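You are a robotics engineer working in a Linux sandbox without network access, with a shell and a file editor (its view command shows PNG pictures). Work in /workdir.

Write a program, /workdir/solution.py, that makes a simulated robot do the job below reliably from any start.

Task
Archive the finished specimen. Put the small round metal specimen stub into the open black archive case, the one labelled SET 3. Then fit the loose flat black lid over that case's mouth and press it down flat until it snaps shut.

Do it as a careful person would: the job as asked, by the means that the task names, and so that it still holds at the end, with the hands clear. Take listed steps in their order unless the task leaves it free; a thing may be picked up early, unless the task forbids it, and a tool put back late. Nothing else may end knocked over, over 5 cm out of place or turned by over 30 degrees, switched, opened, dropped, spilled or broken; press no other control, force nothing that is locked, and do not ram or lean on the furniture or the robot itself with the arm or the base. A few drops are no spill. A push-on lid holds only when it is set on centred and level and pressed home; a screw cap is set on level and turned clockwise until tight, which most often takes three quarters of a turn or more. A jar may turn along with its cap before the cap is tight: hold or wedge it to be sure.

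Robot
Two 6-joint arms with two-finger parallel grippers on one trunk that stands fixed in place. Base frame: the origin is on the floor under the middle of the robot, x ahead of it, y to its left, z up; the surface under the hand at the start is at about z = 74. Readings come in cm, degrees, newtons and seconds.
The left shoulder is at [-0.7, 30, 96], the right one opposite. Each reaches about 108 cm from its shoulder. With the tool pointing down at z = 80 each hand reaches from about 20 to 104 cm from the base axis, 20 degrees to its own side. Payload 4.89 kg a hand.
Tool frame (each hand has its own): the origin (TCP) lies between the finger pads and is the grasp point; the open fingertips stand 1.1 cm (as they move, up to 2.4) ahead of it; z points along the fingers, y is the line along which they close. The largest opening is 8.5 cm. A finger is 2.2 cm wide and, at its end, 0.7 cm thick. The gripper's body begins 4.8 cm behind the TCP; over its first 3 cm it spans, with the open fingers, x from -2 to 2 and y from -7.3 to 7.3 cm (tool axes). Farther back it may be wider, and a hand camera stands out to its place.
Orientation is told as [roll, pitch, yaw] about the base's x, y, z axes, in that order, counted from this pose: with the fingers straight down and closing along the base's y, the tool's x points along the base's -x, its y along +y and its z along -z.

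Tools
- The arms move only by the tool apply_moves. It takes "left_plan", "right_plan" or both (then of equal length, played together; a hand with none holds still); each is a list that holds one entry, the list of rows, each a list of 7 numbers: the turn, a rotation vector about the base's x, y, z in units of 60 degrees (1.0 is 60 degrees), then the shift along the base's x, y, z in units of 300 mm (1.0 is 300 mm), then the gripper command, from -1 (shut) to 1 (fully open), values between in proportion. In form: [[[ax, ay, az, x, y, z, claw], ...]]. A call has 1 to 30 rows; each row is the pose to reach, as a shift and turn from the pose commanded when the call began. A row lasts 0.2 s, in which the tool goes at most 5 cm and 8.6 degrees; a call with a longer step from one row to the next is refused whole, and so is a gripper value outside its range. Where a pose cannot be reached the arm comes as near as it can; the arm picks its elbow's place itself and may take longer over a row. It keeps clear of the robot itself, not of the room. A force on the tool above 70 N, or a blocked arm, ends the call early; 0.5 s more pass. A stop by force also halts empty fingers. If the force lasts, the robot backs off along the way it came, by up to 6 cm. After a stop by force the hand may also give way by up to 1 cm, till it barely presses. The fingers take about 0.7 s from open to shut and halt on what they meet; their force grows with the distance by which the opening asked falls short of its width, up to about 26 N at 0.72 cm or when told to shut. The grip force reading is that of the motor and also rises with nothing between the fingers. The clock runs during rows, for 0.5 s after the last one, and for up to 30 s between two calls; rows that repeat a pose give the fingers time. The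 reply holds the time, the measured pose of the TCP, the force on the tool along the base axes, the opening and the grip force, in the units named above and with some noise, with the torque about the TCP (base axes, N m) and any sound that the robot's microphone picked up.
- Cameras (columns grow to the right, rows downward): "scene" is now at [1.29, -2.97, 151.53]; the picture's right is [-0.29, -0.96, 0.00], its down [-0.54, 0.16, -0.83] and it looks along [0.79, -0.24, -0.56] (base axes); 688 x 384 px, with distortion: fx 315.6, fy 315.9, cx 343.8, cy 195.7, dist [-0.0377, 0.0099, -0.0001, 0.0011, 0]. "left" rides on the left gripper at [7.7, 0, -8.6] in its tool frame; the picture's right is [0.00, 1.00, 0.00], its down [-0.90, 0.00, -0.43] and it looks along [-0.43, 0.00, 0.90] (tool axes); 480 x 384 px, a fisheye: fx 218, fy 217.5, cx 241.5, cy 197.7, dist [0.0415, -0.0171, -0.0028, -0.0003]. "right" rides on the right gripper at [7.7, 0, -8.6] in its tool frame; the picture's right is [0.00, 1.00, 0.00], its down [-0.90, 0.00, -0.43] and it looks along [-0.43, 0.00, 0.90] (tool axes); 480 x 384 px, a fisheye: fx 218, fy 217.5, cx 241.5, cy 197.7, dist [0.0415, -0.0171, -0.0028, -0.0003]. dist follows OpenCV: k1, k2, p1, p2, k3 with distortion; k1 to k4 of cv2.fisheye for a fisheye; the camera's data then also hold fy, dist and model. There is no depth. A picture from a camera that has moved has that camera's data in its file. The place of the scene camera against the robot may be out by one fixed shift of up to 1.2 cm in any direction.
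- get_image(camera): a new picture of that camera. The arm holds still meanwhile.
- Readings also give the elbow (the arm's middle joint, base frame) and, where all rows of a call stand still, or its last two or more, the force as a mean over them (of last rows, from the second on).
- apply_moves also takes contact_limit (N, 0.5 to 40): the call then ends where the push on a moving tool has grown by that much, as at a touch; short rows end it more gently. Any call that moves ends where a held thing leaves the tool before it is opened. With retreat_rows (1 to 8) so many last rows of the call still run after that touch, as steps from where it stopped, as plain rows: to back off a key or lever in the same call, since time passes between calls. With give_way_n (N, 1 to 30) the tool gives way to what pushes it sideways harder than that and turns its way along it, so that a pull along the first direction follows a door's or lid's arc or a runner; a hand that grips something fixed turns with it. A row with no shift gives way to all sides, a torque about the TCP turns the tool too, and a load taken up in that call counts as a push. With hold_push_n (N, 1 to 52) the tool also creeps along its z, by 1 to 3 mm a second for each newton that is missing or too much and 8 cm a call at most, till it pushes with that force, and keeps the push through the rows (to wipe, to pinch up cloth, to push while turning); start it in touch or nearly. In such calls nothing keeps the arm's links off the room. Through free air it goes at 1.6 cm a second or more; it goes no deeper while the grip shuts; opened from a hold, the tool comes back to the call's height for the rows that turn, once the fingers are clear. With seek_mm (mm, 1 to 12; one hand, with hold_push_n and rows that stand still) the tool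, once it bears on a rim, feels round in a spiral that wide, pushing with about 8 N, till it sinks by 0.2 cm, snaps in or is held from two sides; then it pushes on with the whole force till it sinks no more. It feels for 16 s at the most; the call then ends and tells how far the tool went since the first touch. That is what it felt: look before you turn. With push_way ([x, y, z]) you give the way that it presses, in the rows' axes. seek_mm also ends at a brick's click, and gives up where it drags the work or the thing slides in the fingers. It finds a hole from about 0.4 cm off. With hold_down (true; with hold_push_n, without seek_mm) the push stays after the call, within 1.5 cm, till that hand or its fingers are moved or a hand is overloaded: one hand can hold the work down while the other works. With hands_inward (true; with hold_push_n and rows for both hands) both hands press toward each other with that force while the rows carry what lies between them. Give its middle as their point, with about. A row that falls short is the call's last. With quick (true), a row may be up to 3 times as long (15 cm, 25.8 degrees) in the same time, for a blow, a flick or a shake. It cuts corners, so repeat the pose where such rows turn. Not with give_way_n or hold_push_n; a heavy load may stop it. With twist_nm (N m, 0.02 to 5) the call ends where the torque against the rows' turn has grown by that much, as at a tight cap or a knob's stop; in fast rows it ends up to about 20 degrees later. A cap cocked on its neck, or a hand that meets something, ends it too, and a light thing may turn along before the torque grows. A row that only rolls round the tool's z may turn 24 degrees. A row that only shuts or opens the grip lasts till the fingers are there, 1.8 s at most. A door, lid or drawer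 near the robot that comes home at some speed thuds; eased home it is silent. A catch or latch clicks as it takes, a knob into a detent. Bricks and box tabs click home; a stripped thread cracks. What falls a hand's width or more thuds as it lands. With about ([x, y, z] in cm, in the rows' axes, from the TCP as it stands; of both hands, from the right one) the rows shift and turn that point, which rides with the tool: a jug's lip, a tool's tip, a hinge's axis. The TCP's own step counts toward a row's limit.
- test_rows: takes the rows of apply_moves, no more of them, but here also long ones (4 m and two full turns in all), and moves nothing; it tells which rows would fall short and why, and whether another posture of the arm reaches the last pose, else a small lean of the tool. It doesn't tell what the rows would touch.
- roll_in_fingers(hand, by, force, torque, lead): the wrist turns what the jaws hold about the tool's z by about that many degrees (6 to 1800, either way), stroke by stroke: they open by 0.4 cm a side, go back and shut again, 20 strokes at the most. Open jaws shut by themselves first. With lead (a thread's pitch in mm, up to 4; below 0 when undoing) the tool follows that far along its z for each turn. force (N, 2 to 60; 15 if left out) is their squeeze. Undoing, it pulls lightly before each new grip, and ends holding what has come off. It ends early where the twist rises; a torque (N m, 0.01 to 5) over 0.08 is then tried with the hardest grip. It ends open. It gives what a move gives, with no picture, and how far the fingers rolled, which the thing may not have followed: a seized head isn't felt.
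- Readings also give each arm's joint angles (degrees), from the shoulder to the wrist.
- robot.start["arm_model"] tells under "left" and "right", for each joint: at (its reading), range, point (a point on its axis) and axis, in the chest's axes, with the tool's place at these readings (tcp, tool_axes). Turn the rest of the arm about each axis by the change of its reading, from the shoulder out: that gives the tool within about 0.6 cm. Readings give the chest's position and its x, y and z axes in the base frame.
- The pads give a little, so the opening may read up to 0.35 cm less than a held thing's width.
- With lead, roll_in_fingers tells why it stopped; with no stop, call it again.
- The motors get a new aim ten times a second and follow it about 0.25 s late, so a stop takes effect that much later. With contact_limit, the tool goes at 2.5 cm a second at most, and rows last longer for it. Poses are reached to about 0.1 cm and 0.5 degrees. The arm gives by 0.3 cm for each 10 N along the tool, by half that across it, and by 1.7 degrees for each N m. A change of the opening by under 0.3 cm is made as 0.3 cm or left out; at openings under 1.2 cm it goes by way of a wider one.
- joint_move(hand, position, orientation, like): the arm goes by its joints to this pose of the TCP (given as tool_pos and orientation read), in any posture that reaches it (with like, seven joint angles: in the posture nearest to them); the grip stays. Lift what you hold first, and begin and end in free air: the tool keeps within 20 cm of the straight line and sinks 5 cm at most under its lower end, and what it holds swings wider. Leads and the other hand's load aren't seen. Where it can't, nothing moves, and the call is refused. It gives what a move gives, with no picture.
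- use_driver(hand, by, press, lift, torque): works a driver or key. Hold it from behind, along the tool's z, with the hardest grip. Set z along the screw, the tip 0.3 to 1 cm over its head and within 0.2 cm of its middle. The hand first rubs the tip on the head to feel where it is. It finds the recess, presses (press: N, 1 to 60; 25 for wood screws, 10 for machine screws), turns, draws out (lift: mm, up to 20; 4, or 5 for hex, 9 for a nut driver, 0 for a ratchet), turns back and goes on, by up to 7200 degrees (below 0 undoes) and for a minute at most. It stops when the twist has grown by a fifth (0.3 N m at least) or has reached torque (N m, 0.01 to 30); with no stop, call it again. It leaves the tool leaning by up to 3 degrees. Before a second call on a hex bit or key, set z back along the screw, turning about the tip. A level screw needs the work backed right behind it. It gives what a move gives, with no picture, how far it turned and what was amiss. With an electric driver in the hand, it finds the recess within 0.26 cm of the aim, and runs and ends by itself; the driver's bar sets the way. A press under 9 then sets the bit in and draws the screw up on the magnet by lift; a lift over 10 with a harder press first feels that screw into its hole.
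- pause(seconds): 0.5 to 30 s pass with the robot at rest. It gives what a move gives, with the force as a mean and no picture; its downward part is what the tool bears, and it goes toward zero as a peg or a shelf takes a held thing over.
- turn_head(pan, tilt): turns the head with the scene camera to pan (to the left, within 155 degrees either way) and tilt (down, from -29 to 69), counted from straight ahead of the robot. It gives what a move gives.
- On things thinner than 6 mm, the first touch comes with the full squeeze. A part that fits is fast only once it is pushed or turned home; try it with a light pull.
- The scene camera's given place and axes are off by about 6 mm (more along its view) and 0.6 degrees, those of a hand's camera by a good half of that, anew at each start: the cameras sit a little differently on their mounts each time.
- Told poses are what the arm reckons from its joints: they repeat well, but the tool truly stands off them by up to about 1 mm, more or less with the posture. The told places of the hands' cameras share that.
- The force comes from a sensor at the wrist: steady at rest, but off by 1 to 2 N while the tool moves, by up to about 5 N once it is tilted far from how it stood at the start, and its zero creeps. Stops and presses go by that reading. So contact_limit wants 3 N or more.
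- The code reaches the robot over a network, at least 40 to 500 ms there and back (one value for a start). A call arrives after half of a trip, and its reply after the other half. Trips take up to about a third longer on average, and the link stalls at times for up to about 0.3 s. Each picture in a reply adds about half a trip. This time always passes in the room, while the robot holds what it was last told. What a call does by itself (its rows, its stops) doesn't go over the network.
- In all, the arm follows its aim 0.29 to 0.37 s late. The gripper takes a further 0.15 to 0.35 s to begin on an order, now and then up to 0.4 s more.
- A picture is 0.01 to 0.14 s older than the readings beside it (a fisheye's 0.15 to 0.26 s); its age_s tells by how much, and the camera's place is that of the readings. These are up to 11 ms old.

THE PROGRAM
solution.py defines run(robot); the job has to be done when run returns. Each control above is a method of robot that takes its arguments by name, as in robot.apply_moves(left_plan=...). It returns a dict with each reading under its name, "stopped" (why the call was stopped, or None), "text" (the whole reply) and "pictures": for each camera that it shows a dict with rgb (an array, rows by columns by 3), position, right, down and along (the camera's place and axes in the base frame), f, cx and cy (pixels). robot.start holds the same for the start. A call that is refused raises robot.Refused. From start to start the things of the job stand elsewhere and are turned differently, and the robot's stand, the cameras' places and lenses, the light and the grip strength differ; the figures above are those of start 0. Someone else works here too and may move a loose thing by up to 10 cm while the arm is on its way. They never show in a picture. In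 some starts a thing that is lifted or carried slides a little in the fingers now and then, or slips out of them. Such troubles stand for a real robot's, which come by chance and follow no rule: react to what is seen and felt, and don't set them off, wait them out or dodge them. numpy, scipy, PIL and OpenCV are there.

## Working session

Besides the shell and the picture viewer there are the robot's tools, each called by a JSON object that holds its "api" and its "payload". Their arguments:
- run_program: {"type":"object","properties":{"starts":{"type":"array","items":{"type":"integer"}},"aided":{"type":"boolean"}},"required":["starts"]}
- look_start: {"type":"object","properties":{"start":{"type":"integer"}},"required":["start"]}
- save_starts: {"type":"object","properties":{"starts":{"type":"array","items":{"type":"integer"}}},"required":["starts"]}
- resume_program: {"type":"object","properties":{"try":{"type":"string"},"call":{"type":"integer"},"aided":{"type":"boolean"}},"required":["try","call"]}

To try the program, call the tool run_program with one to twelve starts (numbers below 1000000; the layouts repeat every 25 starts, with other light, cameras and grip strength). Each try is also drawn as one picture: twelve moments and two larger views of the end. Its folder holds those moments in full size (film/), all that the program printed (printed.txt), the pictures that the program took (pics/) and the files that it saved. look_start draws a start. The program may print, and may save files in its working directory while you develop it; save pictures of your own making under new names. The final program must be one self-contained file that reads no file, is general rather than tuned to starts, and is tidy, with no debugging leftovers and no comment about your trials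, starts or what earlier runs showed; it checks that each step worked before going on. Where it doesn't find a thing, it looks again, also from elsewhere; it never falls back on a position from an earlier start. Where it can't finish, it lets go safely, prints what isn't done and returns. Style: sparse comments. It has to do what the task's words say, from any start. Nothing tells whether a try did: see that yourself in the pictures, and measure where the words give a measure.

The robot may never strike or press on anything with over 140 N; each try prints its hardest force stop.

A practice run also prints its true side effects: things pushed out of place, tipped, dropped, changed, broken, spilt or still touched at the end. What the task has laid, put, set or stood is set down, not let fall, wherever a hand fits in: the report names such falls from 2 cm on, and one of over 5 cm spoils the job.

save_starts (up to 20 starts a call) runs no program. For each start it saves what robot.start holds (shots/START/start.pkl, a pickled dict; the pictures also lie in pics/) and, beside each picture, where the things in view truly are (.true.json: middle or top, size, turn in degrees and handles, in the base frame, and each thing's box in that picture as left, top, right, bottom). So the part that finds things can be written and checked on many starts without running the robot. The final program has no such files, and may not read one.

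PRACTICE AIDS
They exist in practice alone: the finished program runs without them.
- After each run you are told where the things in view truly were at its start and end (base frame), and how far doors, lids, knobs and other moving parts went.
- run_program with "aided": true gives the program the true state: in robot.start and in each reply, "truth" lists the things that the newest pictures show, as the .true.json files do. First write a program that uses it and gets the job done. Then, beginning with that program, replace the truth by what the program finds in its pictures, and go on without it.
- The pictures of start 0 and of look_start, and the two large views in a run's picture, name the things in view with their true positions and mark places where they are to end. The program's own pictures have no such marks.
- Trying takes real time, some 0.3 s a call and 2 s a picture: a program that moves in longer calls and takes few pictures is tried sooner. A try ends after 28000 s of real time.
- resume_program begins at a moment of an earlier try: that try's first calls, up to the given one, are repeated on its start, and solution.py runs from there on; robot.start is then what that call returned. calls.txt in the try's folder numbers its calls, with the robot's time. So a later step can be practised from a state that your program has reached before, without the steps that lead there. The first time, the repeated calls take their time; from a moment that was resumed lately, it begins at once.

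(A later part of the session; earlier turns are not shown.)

```bash
cd /workdir/dev; cat mk.sh; wc -l p1_vision.py p2_model.py p3_job.py; cat p1_vision.py
```

```text
cd /workdir/dev; cat p1_vision.py p2_model.py p3_job.py spy.py > ../solution.py; python3 -m py_compile ../solution.py
  413 p1_vision.py
  113 p2_model.py
  613 p3_job.py
 1139 total
"""Put the specimen stub into the open archive case, then fit its lid and snap it shut.

Lengths are in cm and angles in degrees, in the base frame. A "spot" is (x, y, yaw) and
a "pose" is (x, y, z, roll, pitch, yaw), as the robot reads it out.
"""
import cv2
import numpy as np
from scipy.ndimage import gaussian_filter1d, map_coordinates
from scipy.optimize import least_squares
from scipy.spatial.transform import Rotation

TABLE = 74.0
LENGTH, WIDTH, HEIGHT, WALL = 17.0, 7.2, 18.4, 0.3
RIM = TABLE + HEIGHT
LID_THICK, LID_BEVEL, STAND_HEIGHT = 0.6, 0.17, 3.5
STUB_RADIUS, STUB_HEIGHT = 1.25, 1.8
BENCH_DEPTH, BENCH_SPAN = 45.0, 110.0
CASE_LEEWAY = (1, 1, 0, 0, 0, 5)

OPEN = 8.5
UP = np.array([0.0, 0.0, 1.0])
FINGERS_DOWN = np.diag([-1.0, 1.0, -1.0])


def turn(vector):
    return Rotation.from_rotvec(vector, degrees=True).as_matrix()


def wrap(angle, period=360.0):
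    return (angle + period / 2) % period - period / 2


def place(spots, points):
    """Points given in the frame of a spot or pose (or of many), in the base frame."""
    spots, points = np.asarray(spots, float), np.asarray(points, float)
    if spots.shape[-1] == 6:
        return spots[..., None, :3] + points @ np.swapaxes(attitude(spots), -1, -2)
    spots = spots[..., None, :]
    c, s = np.cos(np.radians(spots[..., 2])), np.sin(np.radians(spots[..., 2]))
    x = spots[..., 0] + c * points[:, 0] - s * points[:, 1]
    y = spots[..., 1] + s * points[:, 0] + c * points[:, 1]
    return np.stack([x, y, np.broadcast_to(points[:, 2], x.shape)], -1)


def at(spot, x, y, z):
    return place(spot, [[x, y, z]])[0]


def local(spot, points):
    return (np.asarray(points) - [spot[0], spot[1], 0.0]) @ turn(UP * spot[2])


def lattice(*axes):
    return np.stack(np.meshgrid(*axes, indexing="ij"), -1).reshape(-1, len(axes))


def around(middle, reach, step):
    return middle + np.arange(-reach, reach + step / 2, step)


def tip_reach(width):
    """How far the fingertips stand ahead of the TCP at this opening."""
    return float(np.interp(width, [2.4, 3.5, 5.0, 6.5, 7.2, OPEN], [2.42, 2.35, 2.16, 1.81, 1.62, 1.14]))


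def corner_drop(lean):
    """How far a leaning fingertip's lower corner lies below its middle."""
    return 1.1 * abs(np.sin(np.radians(lean)))


def pose_at(point, yaw=0.0, pitch=0.0, roll=0.0):
    return np.array([*point, roll, pitch, yaw], float)


def spot_of(pose):
    return pose[[0, 1, 5]]


def attitude(pose):
    return Rotation.from_euler("xyz", np.asarray(pose)[..., 3:], degrees=True).as_matrix()


def compose(pose, inner):
    """A pose that is given in the frame of another, in the base frame."""
    angles = Rotation.from_matrix(attitude(pose) @ attitude(inner)).as_euler("xyz", degrees=True)
    return np.concatenate([pose[..., :3] + (attitude(pose) @ inner[..., :3, None])[..., 0], angles], -1)


def inverse(pose):
    angles = Rotation.from_matrix(attitude(pose).T).as_euler("xyz", degrees=True)
    return np.concatenate([-pose[:3] @ attitude(pose), angles])


def tool_axes(pose):
    return attitude(pose) @ FINGERS_DOWN


def shifted(pose, shift):
    return np.concatenate([pose[:3] + shift, pose[3:]])


def backed(pose, distance):
    return shifted(pose, -distance * tool_axes(pose)[:, 2])


def same_place(one, other, tolerance):
    return np.linalg.norm(one[:2] - other[:2]) < tolerance and abs(wrap(one[5] - other[5], 180)) < 5 * tolerance


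class View:
    """A picture with its camera. Places outside it or behind the hand read as NaN."""

    def __init__(self, picture, tool=None, width=OPEN):
        self.lens, self.tool, self.width = picture, tool, width
        self.grey = picture["rgb"].astype(np.float32).mean(2)
        self.bright = np.percentile(self.grey, 75)
        self.held_lid = None
        self.correct(np.zeros(6))

    def correct(self, error):
        """Apply a mounting error: a shift and a turn, both in the camera's own axes."""
        axes = np.column_stack([self.lens[key] for key in ("right", "down", "along")])
        self.eye = self.lens["position"] + axes @ error[:3]
        self.axes = axes @ turn(error[3:])

    def pixels(self, points):
        x, y, z = np.moveaxis((points - self.eye) @ self.axes, -1, 0)
        lens, k = self.lens, self.lens["dist"]
        r = np.hypot(x, y) + 1e-9
        angle = np.arctan2(r, z)
        if lens["model"] == "fisheye":
            scale = angle * np.polyval([k[3], k[2], k[1], k[0], 1], angle ** 2) / r
        else:
            r2 = np.tan(np.minimum(angle, 1.1)) ** 2
            scale = np.polyval([k[4], k[1], k[0], 1], r2) * np.sqrt(r2) / r
        return lens["f"] * x * scale + lens["cx"], lens["fy"] * y * scale + lens["cy"], angle

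    def hidden(self, points):
        if self.tool is None:
            return False
        axes = tool_axes(self.tool)
        eye = (self.eye - self.tool[:3]) @ axes
        dx, dy, dz = np.moveaxis((points - self.eye) @ axes, -1, 0)
        half, tip = self.width / 2, tip_reach(self.width)
        hidden = -dx > 1.35 * dz
        for x in (-1.4, 0.0, 1.4):
            t = (x - eye[0]) / np.minimum(dx, -1e-6)
            y, z = np.abs(eye[1] + t * dy), eye[2] + t * dz
            hidden |= (z < tip + 0.6) & (y > half - 0.5) & (y < half + 1.7)
            hidden |= (z < tip - 2.2) & (y > half - 0.5 + 0.9 * np.minimum(z - tip + 3.0, 0)) & (y < 9.0)
        if self.held_lid is not None:
            eye, rays = (self.eye - self.held_lid[:3]) @ attitude(self.held_lid), (points - self.eye) @ attitude(self.held_lid)
            x, y, _ = np.moveaxis(eye - rays * eye[2] / np.minimum(rays[..., 2:], -1e-6), -1, 0)
            hidden |= (np.abs(x) < LENGTH / 2 + 1.5) & (np.abs(y) < WIDTH / 2 + 0.5)
        return hidden

    def sample(self, points, image=None):
        u, v, angle = self.pixels(points)
        values = map_coordinates(self.grey if image is None else image, [v, u], order=1, cval=np.nan)
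        return np.where((angle > 1.04) | self.hidden(points), np.nan, values)

    def shade(self):
        """Logarithmic brightness, so that differences do not depend on the exposure."""
        return np.log(cv2.GaussianBlur(self.grey, (0, 0), 0.7) + 0.06 * self.bright)


def contrast(views, pairs, spots, scale=0.4, floor=-1.0):
    """For each spot, how well the first point of every pair looks lighter than the second."""
    pairs, total = np.asarray(pairs, float), np.zeros(len(spots))
    for view in views:
        shade = view.shade()
        for i in range(0, len(spots), 2000):
            light, dark = (view.sample(place(spots[i:i + 2000], pairs[:, k]), shade) for k in (0, 1))
            total[i:i + 2000] += np.nan_to_num(np.tanh((light - dark) / scale)).clip(floor).mean(1)
    return total / len(views)


def best_spot(views, pairs, spots, scale=0.4, floor=-1.0):
    scores = contrast(views, pairs, spots, scale, floor)
    return spots[scores.argmax()], scores.max()


def peak_spot(views, pairs, spots, scale):
    """The middle of the best-scoring spots, which is finer than their spacing."""
    scores = contrast(views, pairs, spots, scale)
    weights = np.maximum(scores - 0.9 * scores.max(), 1e-9)
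    return weights @ spots / weights.sum(), scores.max()


def outline(inset, z, spacing=2.0):
    """Points round a case-sized rectangle, moved inward by inset, and the outward normals there."""
    a, b = LENGTH / 2, WIDTH / 2
    long, short = (np.linspace(1 - h, h - 1, int(round(2 * h / spacing))) for h in (a, b))
    rows = [(x, s * (b - inset), z, 0, s, 0) for s in (-1, 1) for x in long]
    rows += [(s * (a - inset), y, z, s, 0, 0) for s in (-1, 1) for y in short]
    return np.hsplit(np.array(rows, float), 2)


def bench_pairs(gap):
    """Light and dark points either side of the bench's edges and of the two shut cases."""
    top = RIM + LID_THICK
    pairs = [((gap, y, TABLE), (0, y, TABLE - gap)) for y in np.arange(3, 75, 6)]
    pairs += [((BENCH_DEPTH - gap, y, TABLE), (BENCH_DEPTH + gap, y, TABLE)) for y in np.arange(45, 90, 5)]
    pairs += [((x, gap, TABLE), (x, -gap, TABLE)) for x in np.arange(2, 44, 4)]
    pairs += [((x, 29.6 + gap, top), (x, 29.6 - gap, top)) for x in np.arange(24, 40, 3)]
    pairs += [((22.5, 14.2 - gap, z), (22.5, 14.2 + gap, z)) for z in (76, 79, 82)]
    pairs += [((22.5, 29.6 + gap, z), (22.5, 29.6 - gap, z)) for z in (76, 79, 82, 85, 92)]
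    for y in (16.0, 17.8, 19.6, 24.2, 26.0, 27.8):
        pairs += [((39.5 + gap, y, top), (39.5 - gap, y, top)), ((22.5, y, 89.3), (22.5, y, 86.2)),
                  ((22.5, y, 89.3), (22.5, y, 92.0))]
    return pairs


def find_bench(views, near=None):
    """The spot of the bench's front right corner and how clearly it is seen."""
    if near is None:
        near, _ = best_spot(views, bench_pairs(1.3), lattice(around(50, 24, 1.5), around(-30, 30, 1.5), around(0, 9, 3)))
    fine = lattice(around(near[0], 2.4, 0.3), around(near[1], 2.4, 0.3), around(near[2], 2.5, 0.5))
    return peak_spot(views, bench_pairs(0.6), fine, 0.6)


def border_pairs(z, inside, outside):
    inner, normal = outline(inside, z)
    return np.stack([inner + normal * (inside + outside), inner], 1)


def bench_spots(bench, xs, ys, yaws):
    grid = lattice(xs, ys, yaws)
    return np.column_stack([place(bench, grid)[:, :2], grid[:, 2] + bench[2]])


def off_shut_cases(bench, spots):
    x, y, _ = local(bench, spots).T
    return spots[(x < 19) | (y < 11.5) | (y > 43)]


def sharpen(views, pairs, spot, reach=1.5, floor=-1.0):
    spots = lattice(around(spot[0], reach, 0.25), around(spot[1], reach, 0.25), around(spot[2], 9, 1.5))
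    return best_spot(views, pairs, spots, floor=floor)[0]


def find_case(views, bench):
    """The spot of a case-sized mouth that is nearly black, and darker than what lies round it."""
    spots = off_shut_cases(bench, bench_spots(bench, np.arange(0, BENCH_DEPTH), np.arange(-2, 32), np.arange(-90, 90, 7.5)))
    inside = place(spots, lattice([-6, -2, 2, 6], [-1.5, 1.5], [RIM]))
    scores = contrast(views, border_pairs(RIM, WALL + 0.7, 0.7), spots, 0.6)
    for view in views:
        darker = np.log(0.26 * view.bright) - view.sample(inside, view.shade())
        scores += 0.5 * np.nan_to_num(np.tanh(darker / 0.4)).mean(1) / len(views)
    return spots[scores.argmax()]


def mouth_shows(view, case):
    """The share of the case's mouth, as far as it is in view, that looks black."""
    shades = view.sample(place(case, lattice(np.arange(-7.5, 8), [-2.5, -1, 1, 2.5], [0])))
    return (shades < 0.26 * view.bright).sum() / max(np.isfinite(shades).sum(), 1)


def trace(view, face, open_top):
    """Rays, in the camera's axes, to the edge of a lid's top face or the inner edge of a case's rim."""
    points, normals = outline(WALL * open_top, 0, 1.3)
    if not open_top:
        # Where the camera sees the lid's side, the outline is that side's lower edge.
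        facing = (((view.eye - face[:3]) @ attitude(face) - points) * normals).sum(1) > 0
        points[:, 2] = np.where(facing, LID_BEVEL - LID_THICK, -LID_BEVEL)
    offsets, along = around(0, 0.64, 0.04), np.linspace(-0.55, 0.55, 9)
    strips = (points[:, None, None] + normals[:, None, None] * offsets[:, None, None]
              + np.cross(UP, normals)[:, None, None] * along[:, None])
    profiles = view.sample(face[:3] + strips @ attitude(face).T).mean(2)
    seen = np.isfinite(profiles).all(1)
    points, normals, profiles = points[seen], normals[seen], profiles[seen]
    if open_top and seen.any():
        # Capping at the rim's own brightness hides the stronger outer edge.
        profiles = np.minimum(profiles, np.median(profiles[:, np.searchsorted(offsets, WALL / 2)]))
    if not open_top:
        # Over the black mouth the lid is the lighter side of its edge.
        profiles = profiles * np.where(profiles.min(1) < 0.55 * profiles[:, :4].mean(1), -1, 1)[:, None]
    slope = gaussian_filter1d(profiles, 1.3, axis=1, order=1, mode="nearest")
    peaks = slope.max(1, keepdims=True)
    weights = np.maximum(slope - 0.6 * peaks, 1e-9) * (np.abs(offsets - offsets[slope.argmax(1), None]) < 0.17)
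    found = points + normals * (weights @ offsets / weights.sum(1))[:, None]
    rays = (face[:3] + found @ attitude(face).T - view.eye) @ view.axes
    clear = peaks[:, 0] > (0.006 if open_top else 0.025) * view.bright
    return rays[clear], points[clear], normals[clear], seen.sum() if open_top else clear.sum()


def edge_errors(view, face, rays, points, normals):
    eye, rays = (view.eye - face[:3]) @ attitude(face), rays @ view.axes.T @ attitude(face)
    return ((eye - rays * (eye[2] - points[:, 2:]) / rays[:, 2:] - points) * normals).sum(1)


def fit_face(views, face, leeway, open_top, calibrate=False):
    """Fit a rim or lid top to its edges. Gives its pose, or None, and the camera's error if asked for."""
    guess, leeway = face, np.maximum(leeway, 1e-4)
    scale = np.concatenate([leeway, [0.3] * 3 + [0.35] * 3 if calibrate else []])
    unknown = np.zeros(len(scale))

    def errors(unknown):
        values = unknown * scale
        for view in views if calibrate else []:
            view.correct(values[6:])
        return [edge_errors(view, compose(guess, values[:6]), *edges[:3]) for view, edges in zip(views, traces)]

    for _ in range(4):
        traces = [trace(view, face, open_top) for view in views]
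        unknown = least_squares(lambda u: np.concatenate(errors(u) + [0.02 * u]), unknown, loss="cauchy", f_scale=0.06).x
        face = compose(guess, unknown[:6] * leeway)
    good = np.abs(np.concatenate(errors(unknown))) < 0.13
    sides = np.abs(np.concatenate([edges[2] for edges in traces])[good]).sum(0)
    sound = good.sum() >= 0.6 * sum(edges[3] for edges in traces) and sides[0] >= 3 and sides[1] >= (8 if open_top else 5)
    return (face if sound else None), (unknown * scale)[6:]


def measure_case(view, bench, expected):
    """The pose of the open case's rim, where it is expected or else anywhere on the bench, or None."""
    for search in (lambda: spot_of(expected), lambda: find_case([view], bench)):
        spot = sharpen([view], border_pairs(RIM, WALL + 0.2, -WALL / 2), search())
        case, _ = fit_face([view], pose_at((*spot[:2], RIM), spot[2]), CASE_LEEWAY, True)
        if case is not None:
            return case
    return None


def find_lid(views, spots, heights):
    """The pose of the best lid-sized dark top among these spots and heights, and its score."""
    found = [(*best_spot(views, border_pairs(z, 0.8, 0.8), spots, 0.6, 0.0), z) for z in heights]
    spot, score, z = max(found, key=lambda item: item[1])
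    return pose_at((*spot[:2], z), spot[2]), score


def fit_lid(views, near):
    """The pose of a level lid's top face close to this one, or None."""
    pairs = border_pairs(near[2], 0.25, 0.25)
    spot = sharpen(views, np.concatenate([pairs, pairs[:, ::-1]]), spot_of(near), 3.0, 0.0)
    return fit_face(views, pose_at((*spot[:2], near[2]), spot[2]), CASE_LEEWAY, False)[0]


def box_distance(points, box):
    spot, low, high, margin = box
    points = local(spot, points)
    return np.linalg.norm(np.maximum(np.maximum(np.subtract(low, points), points - high), 0), axis=-1) - margin


def screened(eye, points, box):
    """Whether the box, a little enlarged, stands between the eye and each point."""
    spot, low, high, margin = box
    eye = local(spot, eye)
    rays = local(spot, points) - eye + 1e-9
    enter, leave = (np.subtract(low, margin + 0.4) - eye) / rays, (np.add(high, margin + 0.4) - eye) / rays
    first, last = np.minimum(enter, leave).max(-1), np.maximum(enter, leave).min(-1)
    return (first < last) & (first < 1) & (last > 0)


def mounting_error(picture, tool, width):
    """The shift of a hand's camera that puts the pads where they are seen; zero if they do not show well."""
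    half, tip = width / 2, tip_reach(width) - 0.2
    edge = [(x, tip) for x in (-0.6, 0, 0.6)] + [(-1.12, z) for z in tip - np.arange(0.5, 3.4, 0.7)]
    pairs = [((x, half - 0.15, z), (x, half + 0.15, z)) for x, z in edge]
    pairs += [((1.18, y, tip + 0.1), (0.78, y, tip - 0.1)) for y in half + np.linspace(0.1, 0.6, 4)]
    pairs = np.concatenate([pairs, np.multiply(pairs, [1, -1, 1])]) @ FINGERS_DOWN
    view = View(picture)
    shifts = lattice(around(0, 0.9, 0.06), around(0, 0.9, 0.06), around(0, 0.9, 0.3)) @ view.axes.T
    seen, score = peak_spot([view], pairs, tool + np.pad(shifts, ((0, 0), (0, 3))), 0.6)
    return np.pad((tool - seen)[:3] @ view.axes, (0, 3)) * (score > 0.7)


def upright_stub(view, near):
    """The middle of the stub near this point, from the black disc on its top; None if that does not show."""
    pairs = [[(r * np.cos(a), r * np.sin(a), near[2] + 0.78) for r in (1.4, 1.0)] for a in np.radians(np.arange(0, 360, 15))]
    spot, score = peak_spot([view], pairs, lattice(around(near[0], 3, 0.1), around(near[1], 3, 0.1), [0]), 0.4)
    return np.array([*spot[:2], near[2]]) if score > 0.65 else None


def outline_scores(plan):
    """How well a closed, stub-sized outline of any shade shows round each millimetre cell of a plan view."""
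    dx, dy = np.gradient(cv2.GaussianBlur(plan, (5, 5), 1.3), 0.1)
    # Squaring the gradient makes light-to-dark and dark-to-light edges count alike.
    edges = np.nan_to_num((dx + 1j * dy) ** 2) / (np.nan_to_num(dx ** 2 + dy ** 2) + 0.01)
    cells, scores = np.add.outer(around(0, 2, 0.1), 1j * around(0, 2, 0.1)), 0.0
    # On end the stub looks round, on its side nearly square.
    for corners, heading in ((0, 0), (0.11, 0), (0.11, 30), (0.11, 60)):
        gap = np.abs(cells) - STUB_RADIUS - corners * (1 + np.cos(4 * (np.angle(cells) - np.radians(heading))))
        normals, sectors = np.arctan2(*np.gradient(gap)[::-1]), []
        for way in np.exp(1j * np.radians(np.arange(0, 360, 60))):
            weights = np.exp(-(gap / 0.3) ** 2 - (1.5 * np.angle(cells / way)) ** 2)
            kernel = weights / weights.sum() * np.exp(2j * normals)
            sectors.append(cv2.filter2D(edges.real, -1, kernel.real) + cv2.filter2D(edges.imag, -1, kernel.imag))
        scores = np.maximum(scores, np.mean(sectors, 0) - 0.6 * np.std(sectors, 0))
    return scores


def stub_candidates(view, surface, screens, near=None):
    """Rows of (x, y, z, score) for what may be the stub on top of the surface box, perhaps only near a point."""
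    spot, low, high, _ = surface
    low, high = np.add(low, [0.4, 0.4, 0]), np.subtract(high, [0.4, 0.4, 0])
    middle, reach = (low, BENCH_SPAN) if near is None else (local(spot, near), 12)
    xs, ys = (np.arange(max(low[k], middle[k] - reach) - 2, min(high[k], middle[k] + reach) + 2, 0.1) for k in (0, 1))
    if min(len(xs), len(ys)) < 42:
        return []
    points = place(spot, lattice(xs, ys, [high[2] + 1.3])).reshape(len(xs), len(ys), 3)
    plan = view.sample(points, np.log(view.grey + 0.06 * view.bright))
    behind = view.eye + (points - view.eye) * (high[2] - view.eye[2]) / (points[..., 2:] - view.eye[2])
    plan[box_distance(behind, (spot, low, high, 0)) > 0.01] = np.nan
    for box in screens:
        plan[screened(view.eye, behind, box)] = np.nan
    scores = outline_scores(plan)
    peaks = (scores == cv2.dilate(scores, np.ones((25, 25)))) & (scores > 0.1)
    found = []
    for i, j in np.argwhere(peaks[20:-20, 20:-20]) + 20:
        patch = np.s_[i - 9:i + 10, j - 9:j + 10]
        weights = np.maximum(scores[patch] - 0.4 * scores[i, j], 0)
        found.append((*np.tensordot(weights / weights.sum(), points[patch], 2)[:2], high[2] + STUB_HEIGHT / 2, scores[i, j]))
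    return found
```

```bash
cd /workdir/dev; cat p2_model.py; cat spy.py; cat ed.py
```

```text
# Fixtures, measured from the bench's front right corner: (low corner, high corner, margin).
FIXTURES = {
    "binder": ((12.5, 33.0, TABLE), (37.5, 40.0, TABLE + 29), 0),
    "shut cases": ((22.5, 14.2, TABLE), (39.5, 29.6, RIM + LID_THICK), 0),
    "stand": ((5.5, 19.0, TABLE), (14.5, 25.0, TABLE + STAND_HEIGHT), 0),
    "duct": ((44.0, -50, 87), (60, 200, 98.5), 0),
    "wall": ((48.5, -200, 0), (60, 200, 250), 0),
    "coater": ((-14, -50, 60), (36, -12.5, 92), 0),
    "chamber": ((18.8, -27.5, 92), (18.8, -27.5, 114), 11.3),
    "chamber handle": ((4.5, -32, 113), (23, -23, 120), 0),
    "post": ((21, -18, 92), (25.5, -14, 110.3), 0),
    "cable foot": ((27.8, -14, 93), (29, -9, 102), 0.5),
    "cable": ((27.2, -14, 102), (29, -6.1, 112), 0.5),
    "cable arch": ((28.3, -25, 112), (29, -9, 117), 0.5),
}

SIDE = {"left": 1.0, "right": -1.0}
SHOULDER = np.array([6.0, 42.0, 96.0])
UPPER_ARM, FOREARM, WRIST_ACROSS, WRIST_AHEAD, WRIST_BACK = 42.5, 39.2, 12.7, 10.0, 24.2


def hand_spheres(width):
    """The gripper, its camera and the last link as rows of (x, y, z, radius) in the tool frame."""
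    half, tip = width / 2, tip_reach(width)
    side = [(x, half + 0.35, tip - 0.4, 0.4) for x in (-0.7, 0.7)]
    side += [(x, half + 0.7, tip - z, 0.7) for x in (-0.45, 0.45) for z in (1.4, 2.6)]
    side += [(0, half + 1.0, tip - 4.2, 1.4), (0, 2.0, -6.5, 2.1), (-4.3, 1.1, -9.8, 1.5), (-4.3, 1.1, -11.5, 1.5)]
    side += list(np.linspace((0, half + 2.2, tip - 5.2, 1.5), (0, 5.0 + 0.2 * half, -6.3 - 0.6 * half, 1.6), 4))
    rows = side + [(x, -y, z, r) for x, y, z, r in side]
    rows += [(8.4, 0, -10.1, 2.4), (5.5, 0, -11.5, 1.6)] + [(0, 0, z, 4.0) for z in (-11.5, -14, -16.5, -19, -23, -26)]
    return np.array(rows)


def arm_spheres(hand, poses, carried):
    """Centres and radii of spheres that cover the arm at each pose, and the reach it has to spare."""
    axes, tcp = tool_axes(poses), poses[:, :3]
    shoulder = SHOULDER * [1, SIDE[hand], 1]
    last = tcp - WRIST_BACK * axes[:, :, 2]
    dx, dy = (last - shoulder)[:, :2].T
    heading = np.arctan2(dy, dx) + SIDE[hand] * np.arcsin(np.minimum(13.3 / np.hypot(dx, dy), 1))
    ahead = np.column_stack([np.cos(heading), np.sin(heading), 0 * heading])
    left = np.cross(UP, ahead)
    link = np.cross(axes[:, :, 2], left)
    middle = last - WRIST_AHEAD * link / np.linalg.norm(link, axis=1, keepdims=True)
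    first = middle + WRIST_ACROSS * SIDE[hand] * left
    out, rise = ((first - shoulder) * ahead).sum(1), first[:, 2] - shoulder[2]
    span = np.hypot(out, rise)
    lift = np.arctan2(rise, out) + np.arccos(np.minimum((UPPER_ARM ** 2 + span ** 2 - FOREARM ** 2) / (2 * UPPER_ARM * span), 1))
    elbow = shoulder + UPPER_ARM * (np.cos(lift)[:, None] * ahead + np.sin(lift)[:, None] * UP)
    covers = ((last, middle, (0.4, 0.8)), (middle, first, (-0.15, 0.15, 0.5, 0.85, 1.16)), (first, elbow, np.arange(0.1, 0.8, 0.1)))
    links = [a + t * (b - a) for a, b, steps in covers for t in steps]
    bulge = [middle + t * (first - middle) + 4.4 * (np.cos(a) * ahead + np.sin(a) * UP)
             for t in (0.75, 1.0, 1.2) for a in np.radians([-90, -60, -30, 0, 30])]
    centres = np.concatenate([tcp[:, None] + carried[:, :3] @ axes.transpose(0, 2, 1), np.stack(links + bulge, 1)], 1)
    return centres, np.concatenate([carried[:, 3], [4.1] * len(links), [3.2] * len(bulge)]), UPPER_ARM + FOREARM - span


def clearance(hand, poses, carried, boxes):
    """The least gap between the arm and the boxes at each pose; negative where it is out of reach."""
    centres, radii, spare = arm_spheres(hand, np.atleast_2d(poses), carried)
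    gaps = np.min([(box_distance(centres, box) - radii).min(1) for box in boxes], 0)
    return np.where(spare > 0.8, gaps, -5.0)


def slab(spot, low, high):
    return spot, (-LENGTH / 2, -WIDTH / 2, low), (LENGTH / 2, WIDTH / 2, high), 0


def walls(spot):
    a, b = LENGTH / 2, WIDTH / 2
    corners = [((-a, y, TABLE), (a, y + WALL, RIM)) for y in (-b, b - WALL)]
    corners += [((x, -b, TABLE), (x + WALL, b, RIM)) for x in (-a, a - WALL)]
    return [(spot, low, high, 0) for low, high in corners]


def between(start, end, count):
    return start + np.linspace(0, 1, count + 1)[1:, None] * (end - start)


def stride(start, end):
    return np.linalg.norm(end[:3] - start[:3]) + 0.15 * np.abs(end[3:] - start[3:]).sum()


def fall_risk(poses, bench):
    """A cost for carrying something high up or near the bench's edges."""
    x, y, z = local(bench, poses[:, :3]).T
    return (0.08 * (z - TABLE) + 0.3 * np.maximum(8 - np.minimum(x, y), 0)).sum()


def route(hand, start, goal, carried, boxes, bench, loaded):
    """Corner poses of a short way to the goal that keeps clear of the boxes, or None."""
    level = max(start[2], goal[2])
    ways = [[goal]]
    for z in [level] + [z for z in (82, 90, 99, 104, 110, 116, 122) if z > level]:
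        up, down = shifted(start, UP * (z - start[2])), shifted(goal, UP * (z - goal[2]))
        ways += [[up, down, goal], [up, np.concatenate([down[:3], up[3:]]), down, goal]]
    ways += [[np.concatenate([point, [level], goal[3:]]), goal] for point in between(start[:2], goal[:2], 5)[:-1]]
    for point in place(bench, lattice([3, 5, 8, 14, 20, 26, 32, 38], np.arange(4, 72, 6), [level])):
        ways += [[np.concatenate([point, angles]), goal] for angles in (start[3:], goal[3:])]
    paths = [np.concatenate([between(a, b, int(stride(a, b)) + 1) for a, b in zip([start] + way, way)]) for way in ways]
    costs = [len(path) + 2 * len(way) + loaded * fall_risk(path, bench) for way, path in zip(ways, paths)]
    need = min(1.0, clearance(hand, np.array([start, goal]), carried, boxes).min() - 0.2)
    best, lowest = None, np.inf
    for i in np.argsort(costs):
        if costs[i] >= lowest:
            break
        gaps = clearance(hand, paths[i], carried, boxes)
        cost = costs[i] + (np.maximum(2.5 - gaps, 0) ** 2).sum()
        if gaps.min() > need and cost < lowest:
            best, lowest = ways[i], cost
    return best


import pickle as _pickle, time as _time, traceback as _tb
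np.set_printoptions(precision=2, suppress=True, linewidth=200)
_LOG = []
def log(*a):
    _LOG.append(' '.join(str(np.round(x, 2)) if isinstance(x, (float, np.floating, np.ndarray)) else str(x) for x in a))
class _Spy:
    def __init__(s, r): s._r = r; s.start = r.start; s.Refused = r.Refused; s.rec = [('start', {}, r.start)]; s.n = 0
    def __getattr__(s, name):
        def f(**kw):
            g = getattr(s._r, name)(**kw); s.n += 1
            s.rec.append((name, kw, g))
            if name == 'get_image': _LOG.append(f'   #{s.n} image {kw["camera"]}')
            else:
                h = 'left' if 'left_plan' in kw else 'right'
                _LOG.append(f'   #{s.n} t{g["time_s"]} {name if name != "apply_moves" else ""} {h[0]} {g[h+"_tool_pos"]} {g[h+"_orientation"]} w{g[h+"_width"]} g{g[h+"_gripper_force"]} F{g[h+"_contact_force"]} {[k for k in kw if "plan" not in k] or ""} {(g["stopped"] or "")[:110]} {g.get("heard") or ""}')
            return g
        return f
_run = run
def run(robot):
    s = _Spy(robot)
    try:
        _run(s)
    except Exception:
        _LOG.append(_tb.format_exc()); raise
    finally:
        open('log.txt', 'w').write('\n'.join(_LOG) + '\n'); _pickle.dump(s.rec, open('rec.pkl', 'wb'))
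class F:
    def __init__(s,n): s.n=n; s.s=open(n).read()
    def rep(s,a,b):
        assert s.s.count(a)==1,(s.s.count(a),a)
        s.s=s.s.replace(a,b); s.w()
    def cut(s,a,b,new):
        i=s.s.index(a); j=s.s.index(b,i) if b else len(s.s); s.s=s.s[:i]+new+s.s[j:]; s.w()
    def w(s): open(s.n,'w').write(s.s)
V,M,J=F('p1_vision.py'),F('p2_model.py'),F('p3_job.py')
```

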